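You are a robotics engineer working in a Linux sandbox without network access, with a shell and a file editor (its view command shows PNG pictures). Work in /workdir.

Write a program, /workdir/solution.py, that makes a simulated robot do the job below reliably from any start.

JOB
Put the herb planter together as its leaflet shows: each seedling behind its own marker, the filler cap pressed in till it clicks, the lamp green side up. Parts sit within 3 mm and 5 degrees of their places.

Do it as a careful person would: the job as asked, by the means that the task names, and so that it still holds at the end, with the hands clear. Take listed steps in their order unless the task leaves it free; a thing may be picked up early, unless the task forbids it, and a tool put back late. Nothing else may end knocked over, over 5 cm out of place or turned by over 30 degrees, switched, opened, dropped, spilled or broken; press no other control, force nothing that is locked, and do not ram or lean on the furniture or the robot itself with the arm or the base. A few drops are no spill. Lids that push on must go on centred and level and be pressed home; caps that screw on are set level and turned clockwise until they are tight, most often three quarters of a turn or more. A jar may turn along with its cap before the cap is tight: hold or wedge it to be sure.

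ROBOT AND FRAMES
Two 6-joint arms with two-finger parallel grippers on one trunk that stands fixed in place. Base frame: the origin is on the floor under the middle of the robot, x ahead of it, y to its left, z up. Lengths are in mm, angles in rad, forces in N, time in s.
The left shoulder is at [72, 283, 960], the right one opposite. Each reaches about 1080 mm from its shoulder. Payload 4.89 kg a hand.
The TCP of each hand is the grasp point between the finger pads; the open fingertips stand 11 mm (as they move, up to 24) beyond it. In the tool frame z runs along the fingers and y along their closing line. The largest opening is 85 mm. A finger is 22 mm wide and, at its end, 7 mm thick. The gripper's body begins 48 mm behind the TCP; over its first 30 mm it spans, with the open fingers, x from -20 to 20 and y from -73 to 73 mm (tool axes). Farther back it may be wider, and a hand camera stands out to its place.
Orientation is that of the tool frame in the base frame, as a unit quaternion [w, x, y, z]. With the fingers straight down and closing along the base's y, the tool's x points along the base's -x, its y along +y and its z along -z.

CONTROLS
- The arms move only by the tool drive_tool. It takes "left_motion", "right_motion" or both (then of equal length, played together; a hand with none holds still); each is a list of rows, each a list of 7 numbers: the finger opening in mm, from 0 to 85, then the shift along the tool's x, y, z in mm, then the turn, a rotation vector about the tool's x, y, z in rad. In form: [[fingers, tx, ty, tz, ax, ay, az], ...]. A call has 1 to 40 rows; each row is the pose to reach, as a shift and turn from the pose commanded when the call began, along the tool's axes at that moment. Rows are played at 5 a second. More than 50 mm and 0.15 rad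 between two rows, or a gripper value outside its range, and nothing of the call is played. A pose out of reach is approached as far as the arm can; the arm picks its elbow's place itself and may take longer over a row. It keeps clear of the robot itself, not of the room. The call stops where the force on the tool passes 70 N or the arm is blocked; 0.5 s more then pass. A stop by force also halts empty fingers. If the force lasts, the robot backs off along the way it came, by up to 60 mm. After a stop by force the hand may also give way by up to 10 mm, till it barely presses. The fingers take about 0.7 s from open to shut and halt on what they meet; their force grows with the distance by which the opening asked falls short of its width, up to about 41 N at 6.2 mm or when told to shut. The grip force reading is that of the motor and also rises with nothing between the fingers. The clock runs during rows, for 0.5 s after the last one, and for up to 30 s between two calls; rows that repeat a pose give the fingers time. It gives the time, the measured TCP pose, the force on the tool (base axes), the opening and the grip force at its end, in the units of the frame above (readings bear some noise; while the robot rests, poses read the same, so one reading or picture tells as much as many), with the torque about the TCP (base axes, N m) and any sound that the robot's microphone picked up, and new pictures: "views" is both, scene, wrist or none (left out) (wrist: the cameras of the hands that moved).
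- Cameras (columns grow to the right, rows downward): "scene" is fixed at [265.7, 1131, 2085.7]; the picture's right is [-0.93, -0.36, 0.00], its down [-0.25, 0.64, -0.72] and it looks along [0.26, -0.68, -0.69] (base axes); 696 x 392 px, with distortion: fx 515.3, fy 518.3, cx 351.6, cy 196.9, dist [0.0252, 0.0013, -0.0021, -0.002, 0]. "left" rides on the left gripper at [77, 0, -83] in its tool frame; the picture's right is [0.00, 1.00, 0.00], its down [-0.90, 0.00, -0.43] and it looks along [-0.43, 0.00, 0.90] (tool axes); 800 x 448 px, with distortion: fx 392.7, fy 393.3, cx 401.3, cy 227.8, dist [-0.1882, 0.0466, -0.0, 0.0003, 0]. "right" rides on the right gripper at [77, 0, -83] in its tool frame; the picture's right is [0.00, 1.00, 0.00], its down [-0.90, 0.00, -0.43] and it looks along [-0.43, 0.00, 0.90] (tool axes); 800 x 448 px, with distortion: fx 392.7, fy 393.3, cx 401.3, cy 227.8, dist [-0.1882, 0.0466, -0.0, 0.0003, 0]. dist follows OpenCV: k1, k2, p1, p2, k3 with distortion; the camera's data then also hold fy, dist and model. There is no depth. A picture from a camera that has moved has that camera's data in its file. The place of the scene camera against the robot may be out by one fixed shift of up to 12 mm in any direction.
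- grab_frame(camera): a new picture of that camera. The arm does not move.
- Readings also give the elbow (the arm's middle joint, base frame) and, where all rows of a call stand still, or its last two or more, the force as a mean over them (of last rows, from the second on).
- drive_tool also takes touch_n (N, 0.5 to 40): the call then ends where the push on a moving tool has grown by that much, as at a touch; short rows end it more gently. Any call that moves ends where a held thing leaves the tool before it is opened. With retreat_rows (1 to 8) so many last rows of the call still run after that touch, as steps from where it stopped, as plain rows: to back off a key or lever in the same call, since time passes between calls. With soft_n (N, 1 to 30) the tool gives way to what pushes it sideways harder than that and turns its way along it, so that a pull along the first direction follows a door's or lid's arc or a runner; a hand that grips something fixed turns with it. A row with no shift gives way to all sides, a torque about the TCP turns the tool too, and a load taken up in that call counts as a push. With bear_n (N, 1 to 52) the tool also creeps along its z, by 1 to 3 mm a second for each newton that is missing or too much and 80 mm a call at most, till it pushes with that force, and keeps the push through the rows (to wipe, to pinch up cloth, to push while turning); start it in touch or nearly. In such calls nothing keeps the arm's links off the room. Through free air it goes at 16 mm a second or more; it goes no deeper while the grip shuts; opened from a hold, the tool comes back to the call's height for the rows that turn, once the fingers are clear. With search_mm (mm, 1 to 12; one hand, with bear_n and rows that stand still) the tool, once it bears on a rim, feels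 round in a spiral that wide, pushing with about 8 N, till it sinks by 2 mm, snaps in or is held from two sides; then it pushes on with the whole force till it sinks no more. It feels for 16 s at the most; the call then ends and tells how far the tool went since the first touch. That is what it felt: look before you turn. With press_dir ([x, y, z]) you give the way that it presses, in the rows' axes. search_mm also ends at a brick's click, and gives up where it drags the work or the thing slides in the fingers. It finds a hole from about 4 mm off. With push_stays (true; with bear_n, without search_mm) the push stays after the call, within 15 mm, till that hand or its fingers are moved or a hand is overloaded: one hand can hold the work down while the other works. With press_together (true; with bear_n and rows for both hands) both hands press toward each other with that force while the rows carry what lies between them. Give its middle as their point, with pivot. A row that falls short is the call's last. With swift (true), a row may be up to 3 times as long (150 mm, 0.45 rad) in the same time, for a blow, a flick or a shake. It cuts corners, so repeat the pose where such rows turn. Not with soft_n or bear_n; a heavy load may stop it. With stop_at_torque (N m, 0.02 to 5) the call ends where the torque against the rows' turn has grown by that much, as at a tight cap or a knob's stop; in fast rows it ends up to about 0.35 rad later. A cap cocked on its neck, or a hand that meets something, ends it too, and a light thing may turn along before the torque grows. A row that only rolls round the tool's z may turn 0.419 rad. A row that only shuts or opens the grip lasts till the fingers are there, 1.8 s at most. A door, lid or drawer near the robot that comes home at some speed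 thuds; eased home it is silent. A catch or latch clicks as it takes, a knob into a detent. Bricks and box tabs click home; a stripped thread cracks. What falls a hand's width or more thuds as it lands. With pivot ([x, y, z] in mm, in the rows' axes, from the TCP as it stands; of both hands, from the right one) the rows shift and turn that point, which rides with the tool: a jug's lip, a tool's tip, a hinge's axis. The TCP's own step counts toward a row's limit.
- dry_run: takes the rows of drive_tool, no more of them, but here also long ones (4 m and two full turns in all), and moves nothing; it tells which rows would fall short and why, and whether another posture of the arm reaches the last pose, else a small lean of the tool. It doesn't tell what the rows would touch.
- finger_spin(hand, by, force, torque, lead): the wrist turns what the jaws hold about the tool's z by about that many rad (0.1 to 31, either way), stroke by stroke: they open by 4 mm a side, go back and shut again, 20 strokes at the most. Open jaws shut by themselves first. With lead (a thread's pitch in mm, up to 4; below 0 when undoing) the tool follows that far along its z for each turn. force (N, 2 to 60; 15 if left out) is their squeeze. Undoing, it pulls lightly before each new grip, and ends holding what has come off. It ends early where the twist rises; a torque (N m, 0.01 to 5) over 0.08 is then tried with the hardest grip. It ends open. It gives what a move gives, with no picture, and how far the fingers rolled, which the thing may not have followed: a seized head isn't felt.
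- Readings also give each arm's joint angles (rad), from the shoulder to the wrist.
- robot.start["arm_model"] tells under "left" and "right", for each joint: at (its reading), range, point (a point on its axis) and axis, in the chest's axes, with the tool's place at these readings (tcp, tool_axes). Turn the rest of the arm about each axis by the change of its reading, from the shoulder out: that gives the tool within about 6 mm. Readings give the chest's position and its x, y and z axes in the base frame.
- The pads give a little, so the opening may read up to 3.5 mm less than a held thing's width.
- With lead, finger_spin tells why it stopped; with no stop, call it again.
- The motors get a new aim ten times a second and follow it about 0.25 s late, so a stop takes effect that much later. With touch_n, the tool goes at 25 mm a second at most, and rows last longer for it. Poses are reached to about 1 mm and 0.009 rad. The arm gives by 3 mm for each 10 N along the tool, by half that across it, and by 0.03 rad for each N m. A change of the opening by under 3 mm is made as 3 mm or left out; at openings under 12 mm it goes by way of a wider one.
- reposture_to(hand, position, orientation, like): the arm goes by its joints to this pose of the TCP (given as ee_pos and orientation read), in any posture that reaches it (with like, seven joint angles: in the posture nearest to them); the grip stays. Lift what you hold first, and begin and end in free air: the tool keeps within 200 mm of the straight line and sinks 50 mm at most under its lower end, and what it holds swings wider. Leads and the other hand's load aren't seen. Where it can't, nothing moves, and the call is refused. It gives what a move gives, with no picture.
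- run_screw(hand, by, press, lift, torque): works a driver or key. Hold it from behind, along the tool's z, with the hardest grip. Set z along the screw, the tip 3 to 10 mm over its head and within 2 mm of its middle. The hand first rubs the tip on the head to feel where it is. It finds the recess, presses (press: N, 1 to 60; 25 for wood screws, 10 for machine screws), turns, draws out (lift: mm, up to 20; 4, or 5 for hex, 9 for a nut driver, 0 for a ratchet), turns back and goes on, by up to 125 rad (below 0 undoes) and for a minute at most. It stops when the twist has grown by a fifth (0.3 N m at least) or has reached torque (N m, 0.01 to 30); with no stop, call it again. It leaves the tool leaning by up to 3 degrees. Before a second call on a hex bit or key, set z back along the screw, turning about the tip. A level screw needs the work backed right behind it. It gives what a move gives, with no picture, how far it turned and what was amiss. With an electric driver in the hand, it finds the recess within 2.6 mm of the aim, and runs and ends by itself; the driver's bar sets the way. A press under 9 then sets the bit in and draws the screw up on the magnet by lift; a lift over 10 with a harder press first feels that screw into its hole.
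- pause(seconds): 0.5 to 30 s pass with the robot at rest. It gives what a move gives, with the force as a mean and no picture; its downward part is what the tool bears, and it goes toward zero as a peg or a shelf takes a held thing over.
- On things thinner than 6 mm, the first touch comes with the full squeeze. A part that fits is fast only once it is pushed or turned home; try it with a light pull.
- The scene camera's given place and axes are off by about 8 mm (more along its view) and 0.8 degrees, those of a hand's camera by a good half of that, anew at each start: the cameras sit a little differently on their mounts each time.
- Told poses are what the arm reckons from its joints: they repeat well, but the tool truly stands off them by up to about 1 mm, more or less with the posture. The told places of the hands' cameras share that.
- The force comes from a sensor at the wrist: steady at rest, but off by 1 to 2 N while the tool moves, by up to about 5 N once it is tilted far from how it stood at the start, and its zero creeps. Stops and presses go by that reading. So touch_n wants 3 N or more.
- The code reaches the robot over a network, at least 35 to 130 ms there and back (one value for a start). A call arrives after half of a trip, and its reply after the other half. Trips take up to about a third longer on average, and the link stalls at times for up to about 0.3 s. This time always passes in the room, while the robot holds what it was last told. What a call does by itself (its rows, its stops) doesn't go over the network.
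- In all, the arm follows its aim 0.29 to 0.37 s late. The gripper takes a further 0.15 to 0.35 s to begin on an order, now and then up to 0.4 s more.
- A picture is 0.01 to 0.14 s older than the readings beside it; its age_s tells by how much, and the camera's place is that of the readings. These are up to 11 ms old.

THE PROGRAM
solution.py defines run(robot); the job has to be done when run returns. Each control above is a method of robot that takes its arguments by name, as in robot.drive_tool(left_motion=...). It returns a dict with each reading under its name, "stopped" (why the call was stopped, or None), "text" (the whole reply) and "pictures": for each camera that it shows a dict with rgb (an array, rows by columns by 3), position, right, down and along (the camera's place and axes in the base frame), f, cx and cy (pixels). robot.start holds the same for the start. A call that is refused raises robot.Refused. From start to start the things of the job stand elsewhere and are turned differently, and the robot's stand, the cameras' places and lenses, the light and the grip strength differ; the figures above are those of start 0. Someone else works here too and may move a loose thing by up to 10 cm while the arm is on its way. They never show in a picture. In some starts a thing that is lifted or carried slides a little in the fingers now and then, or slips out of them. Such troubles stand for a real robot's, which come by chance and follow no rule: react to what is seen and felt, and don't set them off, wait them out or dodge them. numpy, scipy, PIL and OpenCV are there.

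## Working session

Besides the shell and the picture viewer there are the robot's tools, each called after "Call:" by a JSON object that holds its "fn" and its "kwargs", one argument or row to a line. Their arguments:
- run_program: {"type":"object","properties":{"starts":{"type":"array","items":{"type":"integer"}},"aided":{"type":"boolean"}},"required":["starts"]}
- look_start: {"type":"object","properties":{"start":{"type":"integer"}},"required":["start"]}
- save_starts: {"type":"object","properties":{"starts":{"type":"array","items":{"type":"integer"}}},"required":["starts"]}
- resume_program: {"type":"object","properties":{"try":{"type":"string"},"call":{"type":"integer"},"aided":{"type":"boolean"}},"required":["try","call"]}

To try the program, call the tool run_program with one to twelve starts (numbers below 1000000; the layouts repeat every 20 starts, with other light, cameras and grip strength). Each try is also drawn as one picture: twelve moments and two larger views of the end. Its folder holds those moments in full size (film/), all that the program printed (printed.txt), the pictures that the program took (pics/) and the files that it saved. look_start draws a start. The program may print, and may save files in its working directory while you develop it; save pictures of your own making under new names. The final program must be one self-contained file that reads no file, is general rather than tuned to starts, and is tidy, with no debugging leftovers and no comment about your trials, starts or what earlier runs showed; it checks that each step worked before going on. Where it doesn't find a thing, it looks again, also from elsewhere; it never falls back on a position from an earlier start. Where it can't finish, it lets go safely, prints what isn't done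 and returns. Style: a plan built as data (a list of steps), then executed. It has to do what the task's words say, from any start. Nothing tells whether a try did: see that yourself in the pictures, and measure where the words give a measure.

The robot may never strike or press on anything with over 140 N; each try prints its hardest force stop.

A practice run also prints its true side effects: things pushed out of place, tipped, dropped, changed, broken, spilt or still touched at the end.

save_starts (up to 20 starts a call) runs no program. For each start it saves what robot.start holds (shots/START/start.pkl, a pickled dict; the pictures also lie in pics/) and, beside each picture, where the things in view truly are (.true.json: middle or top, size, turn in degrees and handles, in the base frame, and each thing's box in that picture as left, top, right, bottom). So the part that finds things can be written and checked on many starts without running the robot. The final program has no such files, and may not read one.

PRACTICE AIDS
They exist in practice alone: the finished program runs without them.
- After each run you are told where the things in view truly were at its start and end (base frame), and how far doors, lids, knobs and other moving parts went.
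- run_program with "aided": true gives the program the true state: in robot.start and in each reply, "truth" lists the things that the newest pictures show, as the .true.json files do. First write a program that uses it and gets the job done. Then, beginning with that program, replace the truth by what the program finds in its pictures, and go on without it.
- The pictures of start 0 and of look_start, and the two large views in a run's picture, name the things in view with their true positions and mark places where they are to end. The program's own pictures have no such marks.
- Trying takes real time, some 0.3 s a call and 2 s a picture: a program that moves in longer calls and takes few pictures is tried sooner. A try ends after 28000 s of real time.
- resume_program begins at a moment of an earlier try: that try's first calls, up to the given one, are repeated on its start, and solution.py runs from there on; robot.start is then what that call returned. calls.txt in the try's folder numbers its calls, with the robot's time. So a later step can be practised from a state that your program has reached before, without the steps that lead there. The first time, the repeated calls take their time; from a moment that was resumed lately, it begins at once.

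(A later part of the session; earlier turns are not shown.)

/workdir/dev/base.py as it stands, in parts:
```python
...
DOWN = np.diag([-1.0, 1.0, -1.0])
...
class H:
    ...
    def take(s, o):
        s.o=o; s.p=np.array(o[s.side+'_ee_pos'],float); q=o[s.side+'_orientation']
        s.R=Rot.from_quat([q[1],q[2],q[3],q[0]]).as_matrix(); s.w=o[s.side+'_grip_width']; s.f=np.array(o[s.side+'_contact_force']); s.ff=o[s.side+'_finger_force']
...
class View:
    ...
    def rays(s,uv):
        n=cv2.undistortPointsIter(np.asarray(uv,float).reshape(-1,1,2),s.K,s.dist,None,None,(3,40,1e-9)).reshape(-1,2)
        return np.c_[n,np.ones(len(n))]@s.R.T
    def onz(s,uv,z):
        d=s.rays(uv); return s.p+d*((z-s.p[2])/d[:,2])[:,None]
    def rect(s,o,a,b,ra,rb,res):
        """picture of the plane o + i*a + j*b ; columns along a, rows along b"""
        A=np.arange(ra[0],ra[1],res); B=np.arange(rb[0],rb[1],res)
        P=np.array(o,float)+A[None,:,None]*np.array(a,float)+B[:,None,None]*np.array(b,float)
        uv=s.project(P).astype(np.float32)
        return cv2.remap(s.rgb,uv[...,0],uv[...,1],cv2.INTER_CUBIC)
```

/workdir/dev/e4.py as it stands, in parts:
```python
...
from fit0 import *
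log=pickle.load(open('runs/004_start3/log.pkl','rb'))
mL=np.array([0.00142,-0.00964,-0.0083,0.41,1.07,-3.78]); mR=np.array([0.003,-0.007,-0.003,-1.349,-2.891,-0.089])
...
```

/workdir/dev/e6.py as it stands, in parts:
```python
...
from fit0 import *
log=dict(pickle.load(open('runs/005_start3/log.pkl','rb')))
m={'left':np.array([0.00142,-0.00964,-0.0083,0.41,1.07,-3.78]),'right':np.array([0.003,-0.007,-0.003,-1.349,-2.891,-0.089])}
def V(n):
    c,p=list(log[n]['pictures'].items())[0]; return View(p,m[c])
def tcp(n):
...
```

View /workdir/v/a.jpg

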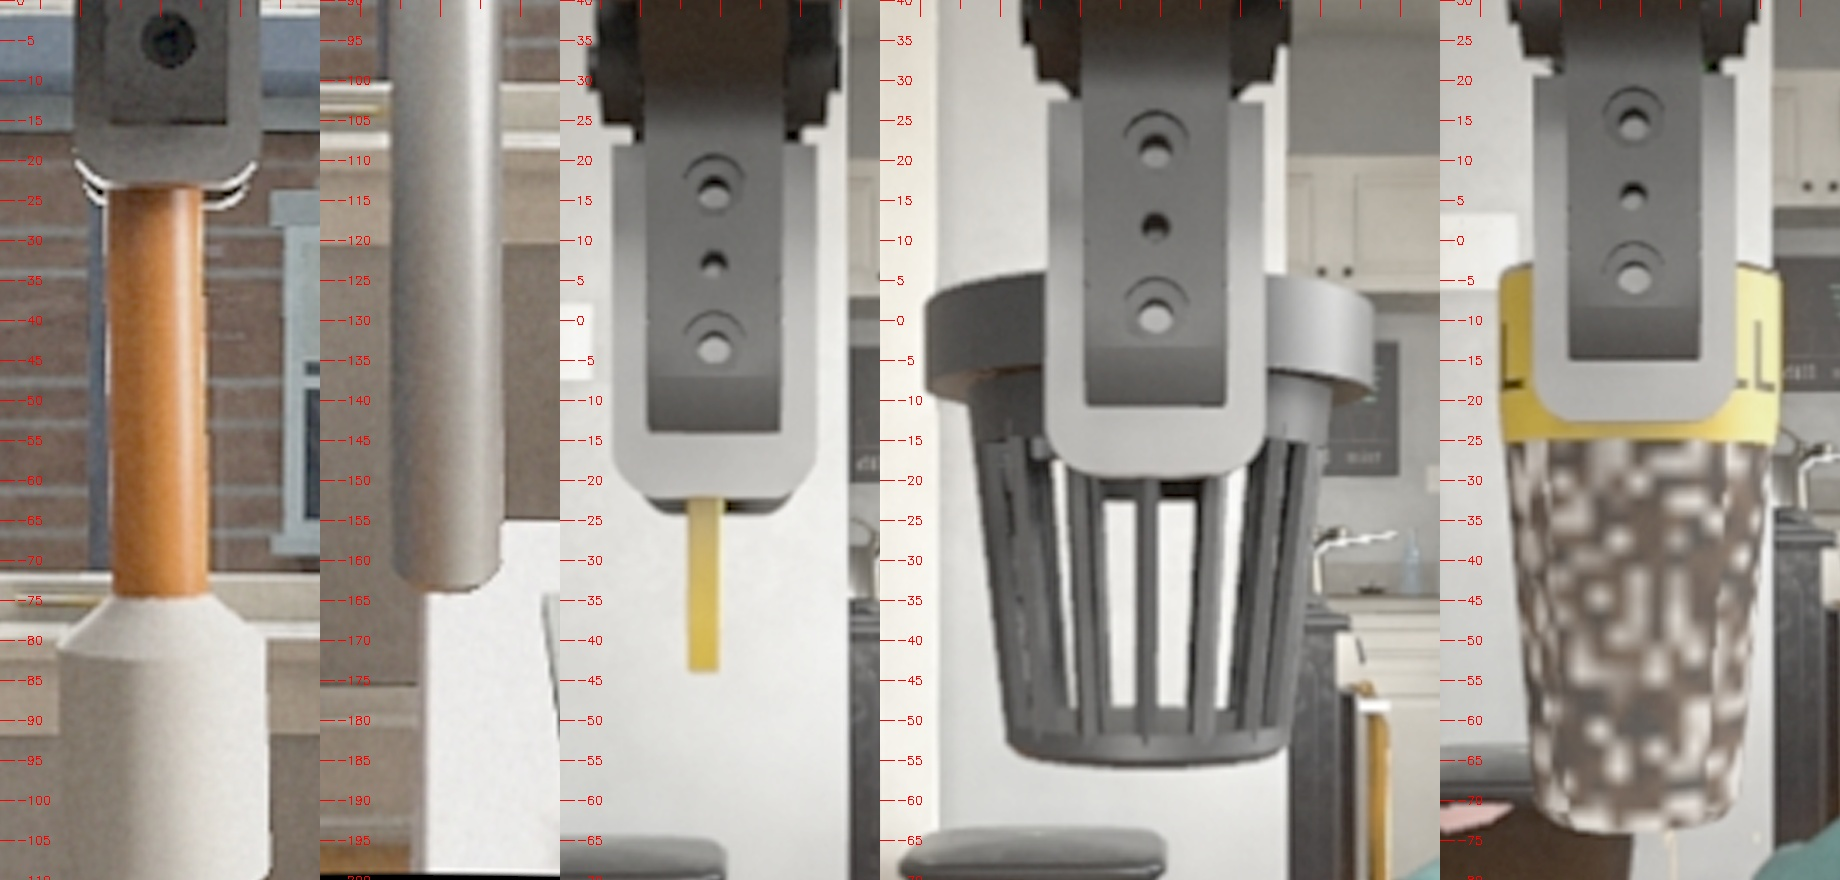

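View /workdir/v/b.jpg

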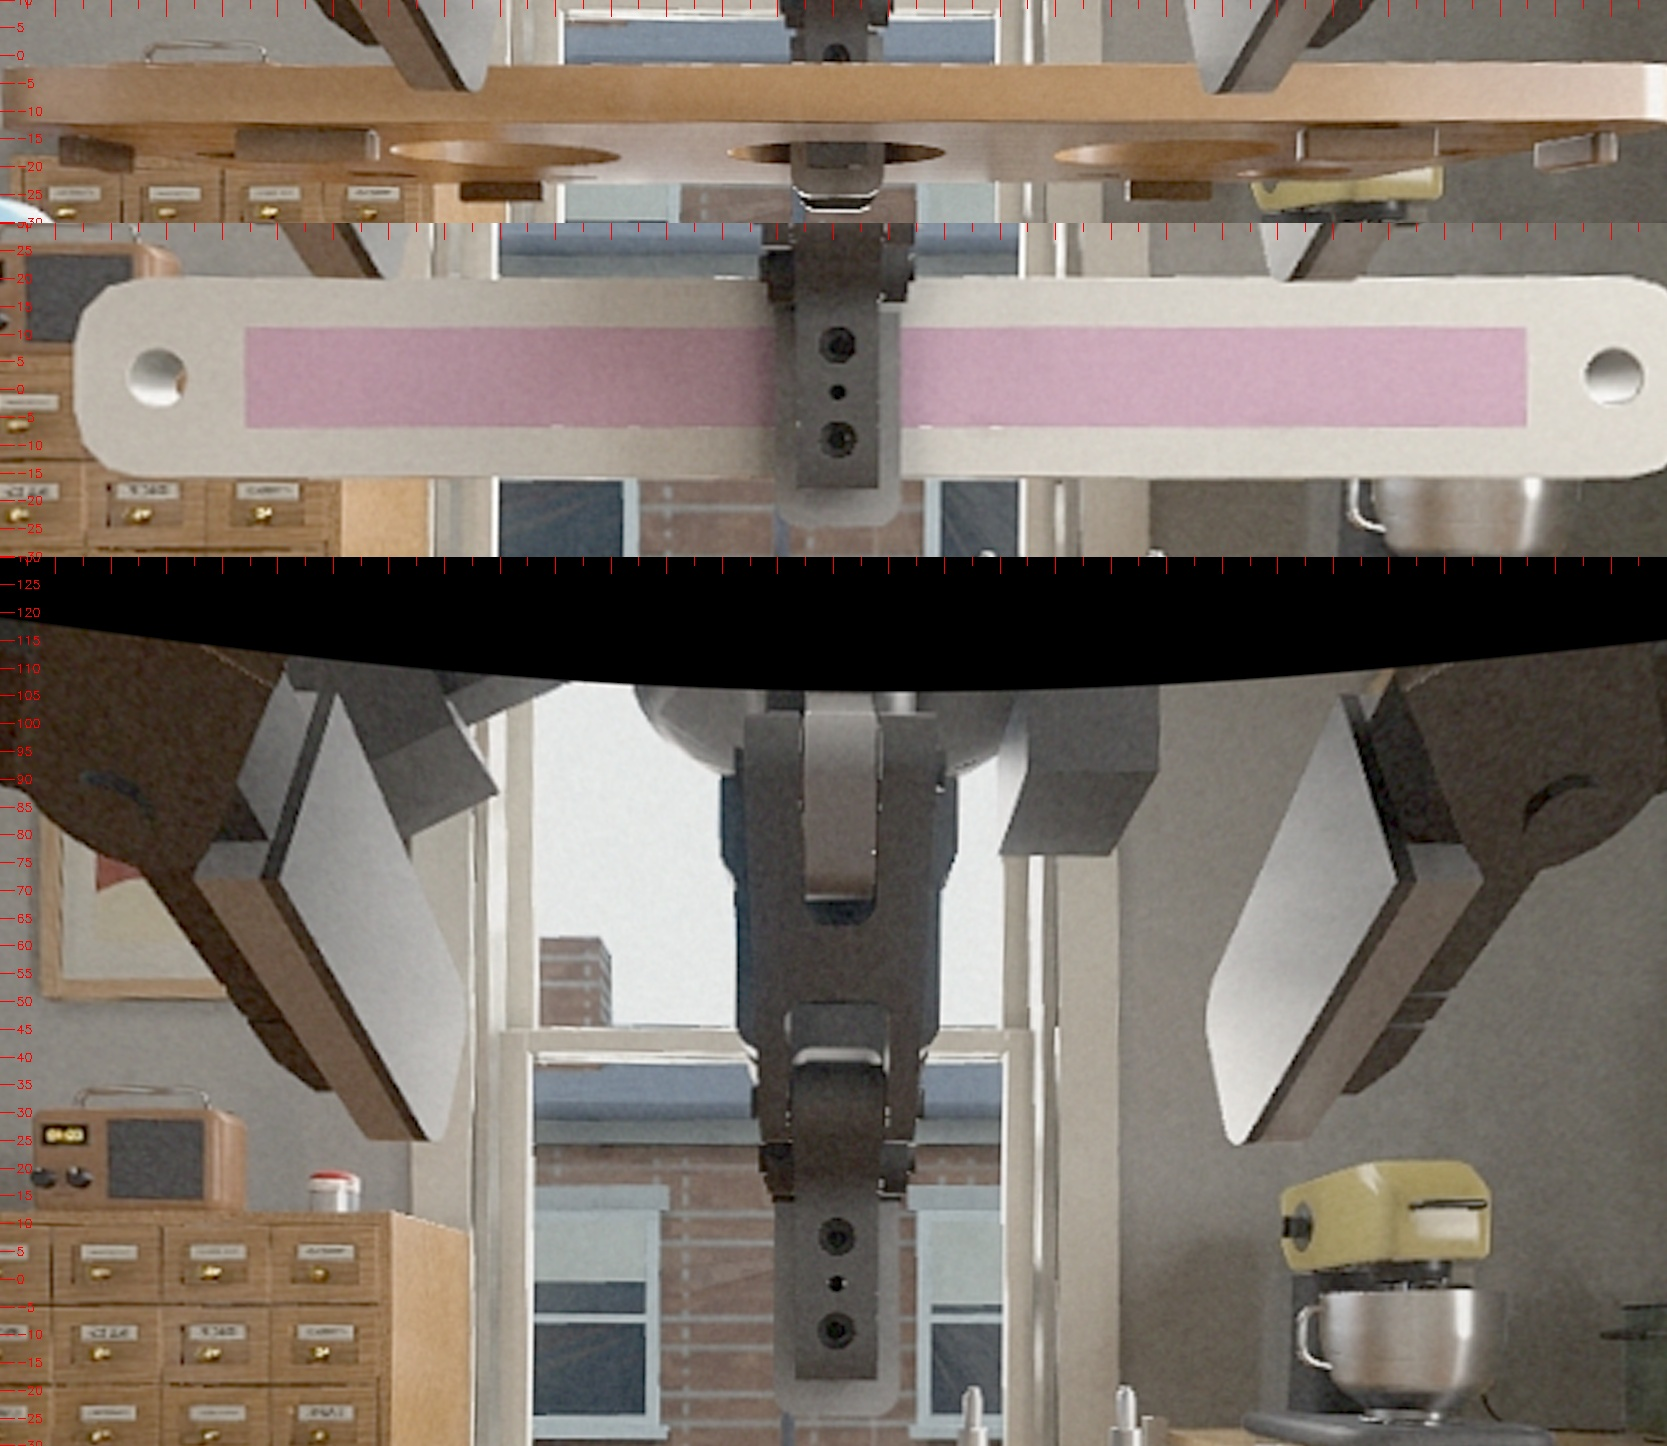

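```bash
cd /workdir; cat > dev/e7.py <<'EOF'
import sys; sys.path.insert(0,'dev')
from fit0 import *
np.set_printoptions(precision=2,suppress=True,linewidth=160)
def mount(o,c):
    q=o[c+'_orientation']; R=Rot.from_quat([*q[1:],q[0]]).as_matrix(); v=View(o['pictures'][c])
    return np.r_[R.T@(v.p0-o[c+'_ee_pos']), Rot.from_matrix(R.T@v.R0).as_euler('yxz',degrees=True), Rot.from_matrix(R.T@v.R0).as_euler('zyx',degrees=True)]
log=pickle.load(open('runs/004_start3/log.pkl','rb'))
for c in ('left','right'):
    M=np.array([mount(o,c) for o in log if c in o['pictures']]); print(c,M.mean(0),M.std(0))
    M=np.array([mount(pickle.load(open(f'shots/{s}/start.pkl','rb')),c) for s in range(20)]); print(c,M.mean(0),M.std(0))
mL=np.array([0.00142,-0.00964,-0.0083,0.41,1.07,-3.78]); mR=np.array([0.003,-0.007,-0.003,-1.349,-2.891,-0.089])
V=[View(list(o['pictures'].values())[0],mL if i>8 else mR) for i,o in enumerate(log)]
def grid(im,ra,rb,res,st=10):
    im=(255*(im[...,::-1]/255.)**.7).astype(np.uint8).copy()
    for z in range(rb[0],rb[1]+1,st):
        r=int((z-rb[0])/res); cv2.line(im,(0,r),(14,r),(0,0,255),1); cv2.putText(im,str(z),(16,r+4),0,.4,(0,0,255))
    for s in range(ra[0],ra[1],st):
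        c=int((s-ra[0])/res); cv2.line(im,(c,0),(c,8 if s%(5*st) else 16),(0,0,255),1)
    return im
a=grid(V[6].rect([790,-266,786],[1,0,0],[0,-1,0],(-160,160),(-30,80),.2),(-160,160),(-30,80),.2)
b=grid(V[0].rect([790,-266,777],[1,0,0],[0,-1,0],(-160,160),(-30,80),.2),(-160,160),(-30,80),.2)
l5=dict(pickle.load(open('runs/005_start3/log.pkl','rb')))
v=View(l5['float other']['pictures']['left'],mL)
c=grid(v.rect([0,-320,0],[1,0,0],[0,0,-1],(620,940),(-970,-750),.2),(620,940),(-970,-750),.2)
cv2.imwrite('v/a.jpg',np.vstack([a,b,c[:200],c[-260:]]))
v=View(pickle.load(open('runs/003_start2/log.pkl','rb'))[0]['pictures']['left'])
for uv in [(400,710),(1135,728)]: print(v.onz([(799-uv[0]/2,447-uv[1]/2)],750))
v2=View(pickle.load(open('runs/003_start2/log.pkl','rb'))[1]['pictures']['left']);v3=View(pickle.load(open('runs/003_start2/log.pkl','rb'))[2]['pictures']['left'])
def tri(obs):
    A=0;b=0
    for v,uv in obs:
        d=v.rays([(799-uv[0]/2,447-uv[1]/2)])[0]; d/=np.linalg.norm(d); M=np.eye(3)-np.outer(d,d); A=A+M; b=b+M@v.p
    return np.linalg.solve(A,b)
print(tri([(v2,(412,200)),(v3,(156,216))]), tri([(v2,(686,521)),(v3,(352,512)),(v,(589,393))]), tri([(v2,(976,780)),(v3,(620,776)),(v,(762,553))]))
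EOF
python3 dev/e7.py
```

```text
left [ 76.73  -0.22 -82.62   0.01 -25.48  90.01  90.01 -25.48  -0.01] [0.23 0.35 0.15 0.04 0.06 0.04 0.04 0.06 0.04]
left [ 76.79  -0.05 -82.39   0.   -25.49  90.01  90.01 -25.49   0.  ] [0.55 0.42 0.96 0.07 0.06 0.07 0.06 0.06 0.06]
right [ 76.65   0.45 -83.43   0.02 -25.48  90.02  90.02 -25.48  -0.01] [0.41 0.3  0.15 0.07 0.06 0.04 0.05 0.06 0.07]
right [ 76.88   0.08 -83.32   0.02 -25.48  90.04  90.03 -25.48  -0.01] [0.43 0.37 0.21 0.05 0.05 0.05 0.04 0.05 0.05]
[[1032.4   281.65  750.  ]]
[[1022.09 -145.37  750.  ]]
[1181.93  279.67 1018.98] [1111.58  166.02  918.25] [1067.85   67.35  841.24]
```

View /workdir/v/a.jpg

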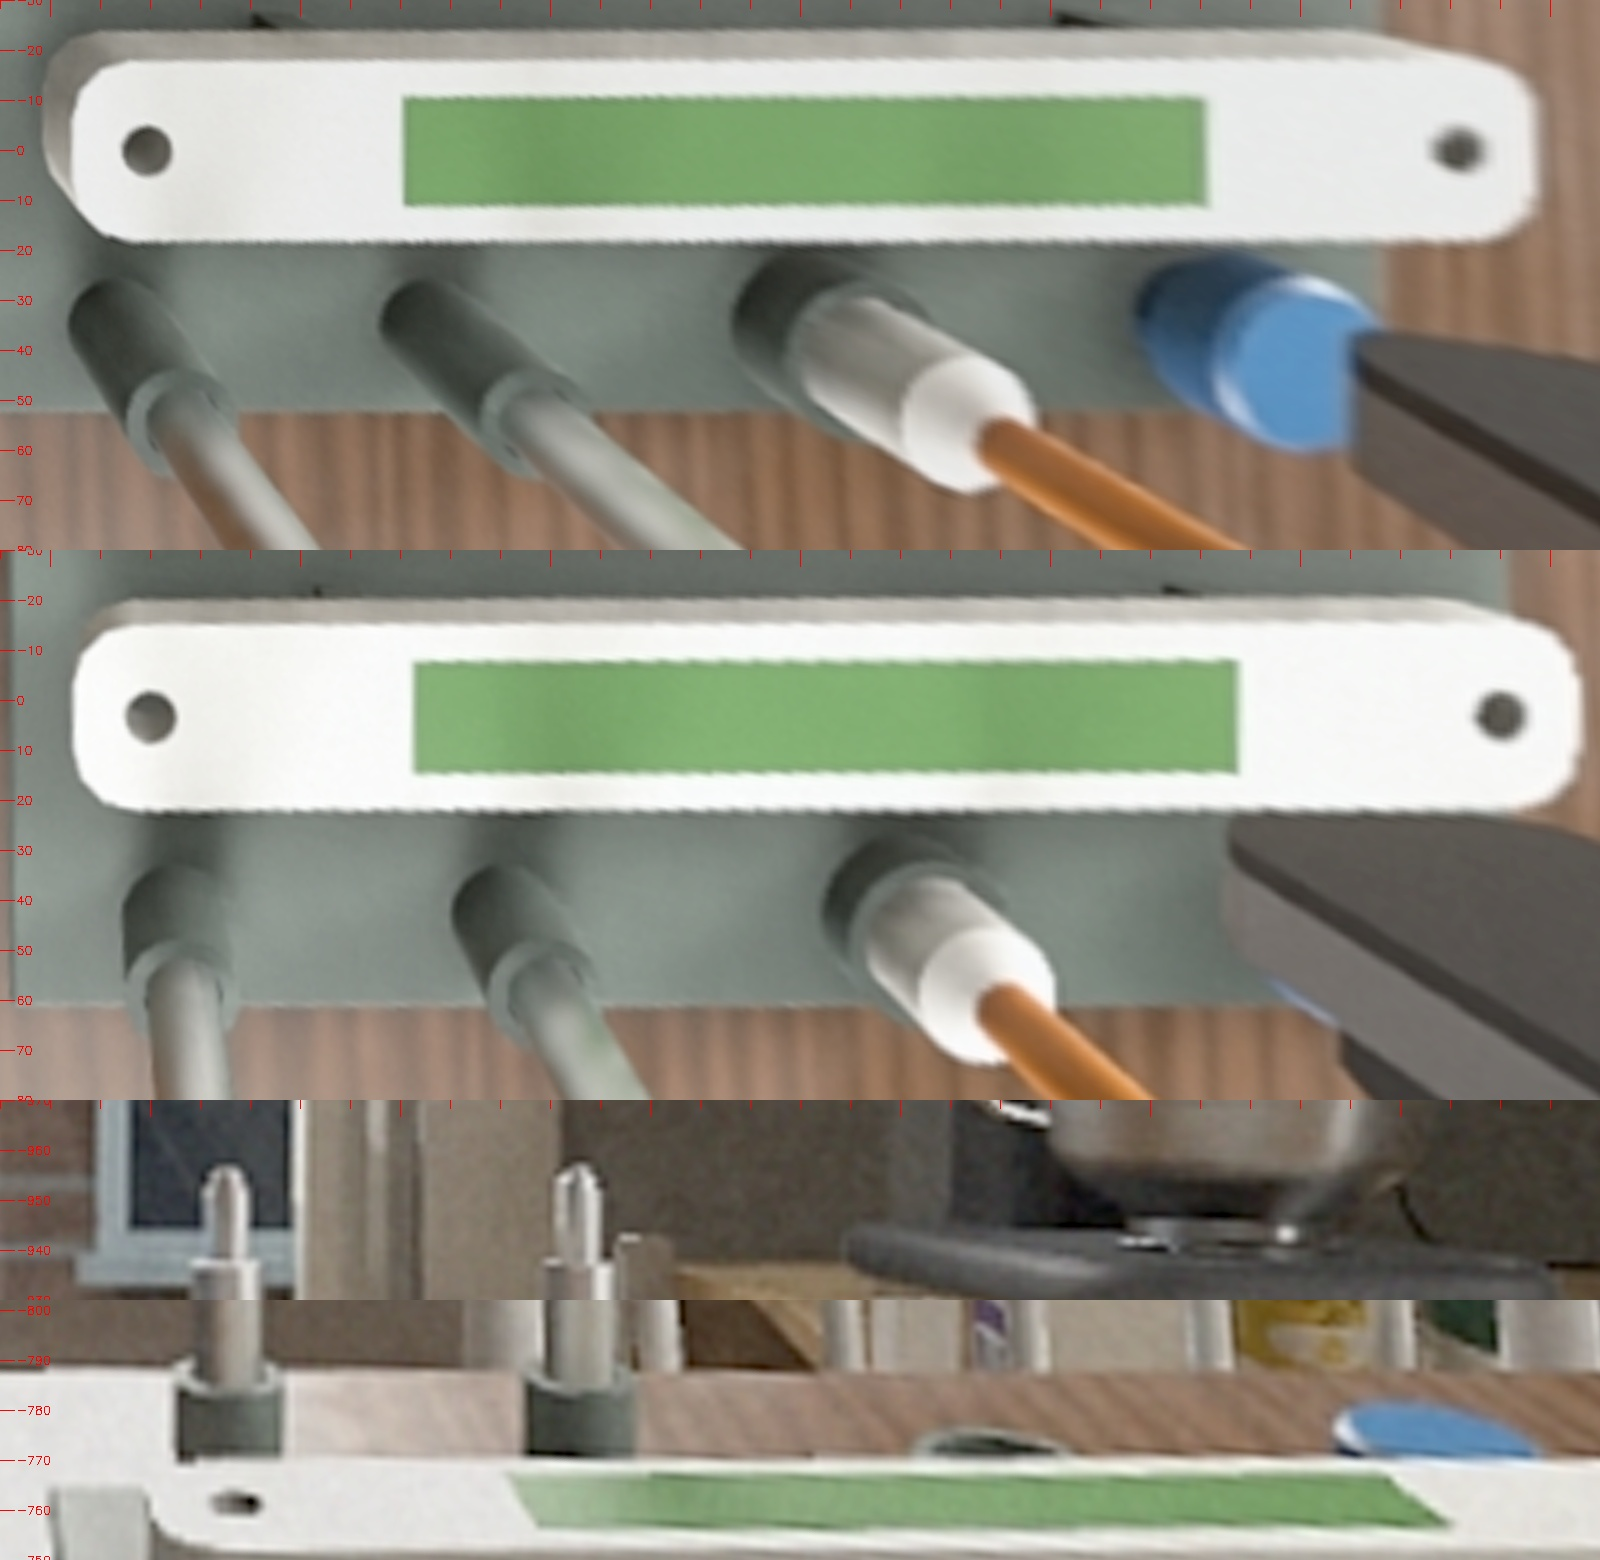

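```bash
cd /workdir; cat > dev/e8.py <<'EOF'
import sys; sys.path.insert(0,'dev')
from fit0 import *
np.set_printoptions(precision=2,suppress=True,linewidth=160)
log=pickle.load(open('runs/004_start3/log.pkl','rb'))
M=Rot.from_euler('zyx',[90,-25.48,0],degrees=True).as_matrix()
for o in log:
    c=list(o['pictures'])[0]; v=View(o['pictures'][c]); R=v.R0@M.T
    print(c,o[c+'_ee_pos'],v.p0-R@[76.8,0,-83]-o[c+'_ee_pos'],Rot.from_matrix(R@DOWN).as_euler('ZYX',degrees=True), o['pictures'][c]['age_s'])
EOF
python3 dev/e8.py
sed -e 's/^g0=/MM=Rot.from_euler("zyx",[90,-25.48,0],degrees=True).as_matrix()\nfor v,o in zip(V,log): v.p0=o["right_ee_pos"]+v.R0@MM.T@[76.8,0,-83]\ng0=/' -e 's/^run(0,1e-3).*/run(0,1e-3);run(0,.1)/' dev/e2.py > dev/e2b.py; python3 dev/e2b.py
```

```text
right [724.8, -154.9, 994.9] [0.49 0.85 0.4 ] [-0.02  0.08  0.05] 0.046
right [777.3, -178.6, 1003.0] [0.3  0.43 0.3 ] [59.93 10.03  0.13] 0.04
right [800.4, -214.6, 986.9] [0.16 0.61 0.27] [99.94  0.02 -0.36] 0.025
right [772.7, -134.5, 1002.4] [0.12 0.68 0.39] [-49.89   9.85   0.1 ] 0.042
right [789.7, -89.8, 995.5] [0.27 0.85 0.38] [-89.93   0.31  -0.08] 0.027
right [724.8, -154.8, 994.3] [0.31 0.66 0.59] [-0.35 -0.29 -0.05] 0.044
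right [655.3, -155.7, 960.6] [0.36 0.78 0.52] [  0.   -19.45   0.26] 0.05
right [718.0, -125.2, 866.4] [0.24 0.6  0.46] [ 0.1  15.21  0.35] 0.054
right [807.7, -125.0, 867.1] [0.37 0.74 0.54] [-0.03 14.91 -0.16] 0.049
left [746.9, 100.3, 994.7] [ 0.11 -0.41 -0.5 ] [-0.09 -0.08  0.07] 0.052
left [783.6, 111.2, 999.8] [ 0.02 -0.31 -0.49] [-59.88  10.2   -0.34] 0.053
left [797.6, 142.6, 994.6] [ 0.19 -0.26 -0.77] [-100.04   -0.02    0.06] 0.048
left [781.2, 89.9, 999.7] [ 0.32 -0.45 -0.09] [50.05  9.83 -0.11] 0.041
left [790.0, 55.9, 994.6] [ 0.01 -0.41 -0.53] [90.07 -0.13  0.13] 0.036
left [746.3, 100.8, 994.7] [ 0.1  -0.55 -0.21] [ 0.16 -0.07  0.02] 0.053
left [691.2, 100.2, 969.5] [-0.02 -0.38 -0.39] [ -0.26 -20.02   0.06] 0.049
left [808.5, 219.9, 889.9] [ 0.07 -0.23 -0.12] [-0.2  19.95  0.08] 0.054
left [783.4, 220.0, 895.5] [ 0.05 -0.45 -0.35] [ 0.12 -0.03 -0.22] 0.049
left [793.9, -20.2, 894.4] [ 0.08 -0.7  -0.32] [ 0.13  0.01 -0.05] 0.044
left [748.1, -82.5, 956.9] [ 0.36 -0.31 -0.32] [-59.99  -9.86   0.16] 0.039
left [706.4, 379.7, 969.1] [ 0.08 -0.43 -0.31] [-0.24  0.08  0.13] 0.032
left [782.8, 380.1, 942.2] [-0.17 -0.28 -0.55] [ 0.1  25.11 -0.17] 0.051
left [672.3, 379.7, 923.6] [ 0.11 -0.33 -0.42] [  0.25 -19.95  -0.19] 0.036
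left [750.2, 410.4, 943.1] [ 0.19 -0.18 -0.29] [-90.06   0.29  -0.16] 0.053
left [750.6, 382.0, 942.6] [-0.06 -0.4  -0.38] [-167.41    0.07   -0.64] 0.048
mad 0.10936069014796464 1871
mount [ 0.004 -0.008 -0.001 -1.232 -2.85   0.264  0.    -0.     0.     0.   ] 
 sd [0.    0.    0.    0.048 0.05  0.063 0.    0.    0.    0.   ]
pose [ 789.7   -154.728  779.292    0.   ] [0.014 0.016 0.062 0.   ]
{'cx': 71.99, 'cy': 12.01, 'cr': 23.58, 'px': 130.97, 'py': 12.01, 'pr': 7.92, 'fx': -120.03, 'fy': -31.98, 'fr': 8.27, 'kx': 120.94, 'ky': -30.92, 'kr': 13.78, 'sy': -39.98, 'sw': 12.8, 'sh': 4.7, 'L': 300.0, 'W': 120.01, 'th': 10.0}
[[-0.  0.  0.  0.  0. -0. -0. -0. -0.]
 [-0.  0. -0.  0. -0.  0. -0.  0.  0.]
 [-0.  0.  0. -0.  0. -0. -0. -0. -0.]]
mad 0.07948413849569787 1872
mount [ 0.004 -0.008 -0.001 -1.136 -2.938  0.314  0.    -0.    -0.    -0.   ] 
 sd [0.    0.001 0.001 0.186 0.12  0.201 0.    0.    0.    0.   ]
pose [ 789.722 -154.754  779.311   -0.   ] [0.047 0.049 0.214 0.001]
{'cx': 71.99, 'cy': 12.03, 'cr': 23.57, 'px': 130.94, 'py': 12.01, 'pr': 7.92, 'fx': -120.02, 'fy': -31.96, 'fr': 8.25, 'kx': 120.93, 'ky': -30.93, 'kr': 13.78, 'sy': -39.96, 'sw': 12.77, 'sh': 4.65, 'L': 300.0, 'W': 120.01, 'th': 10.0}
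[[ 0.002  0.001  0.151  0.011 -0.036 -0.005 -0.049 -0.058 -0.018]
 [-0.077  0.086 -0.075  0.101 -0.17   0.129 -0.058  0.017  0.046]
 [-0.06   0.186  0.159 -0.039 -0.023 -0.042  0.048 -0.088 -0.141]]
```

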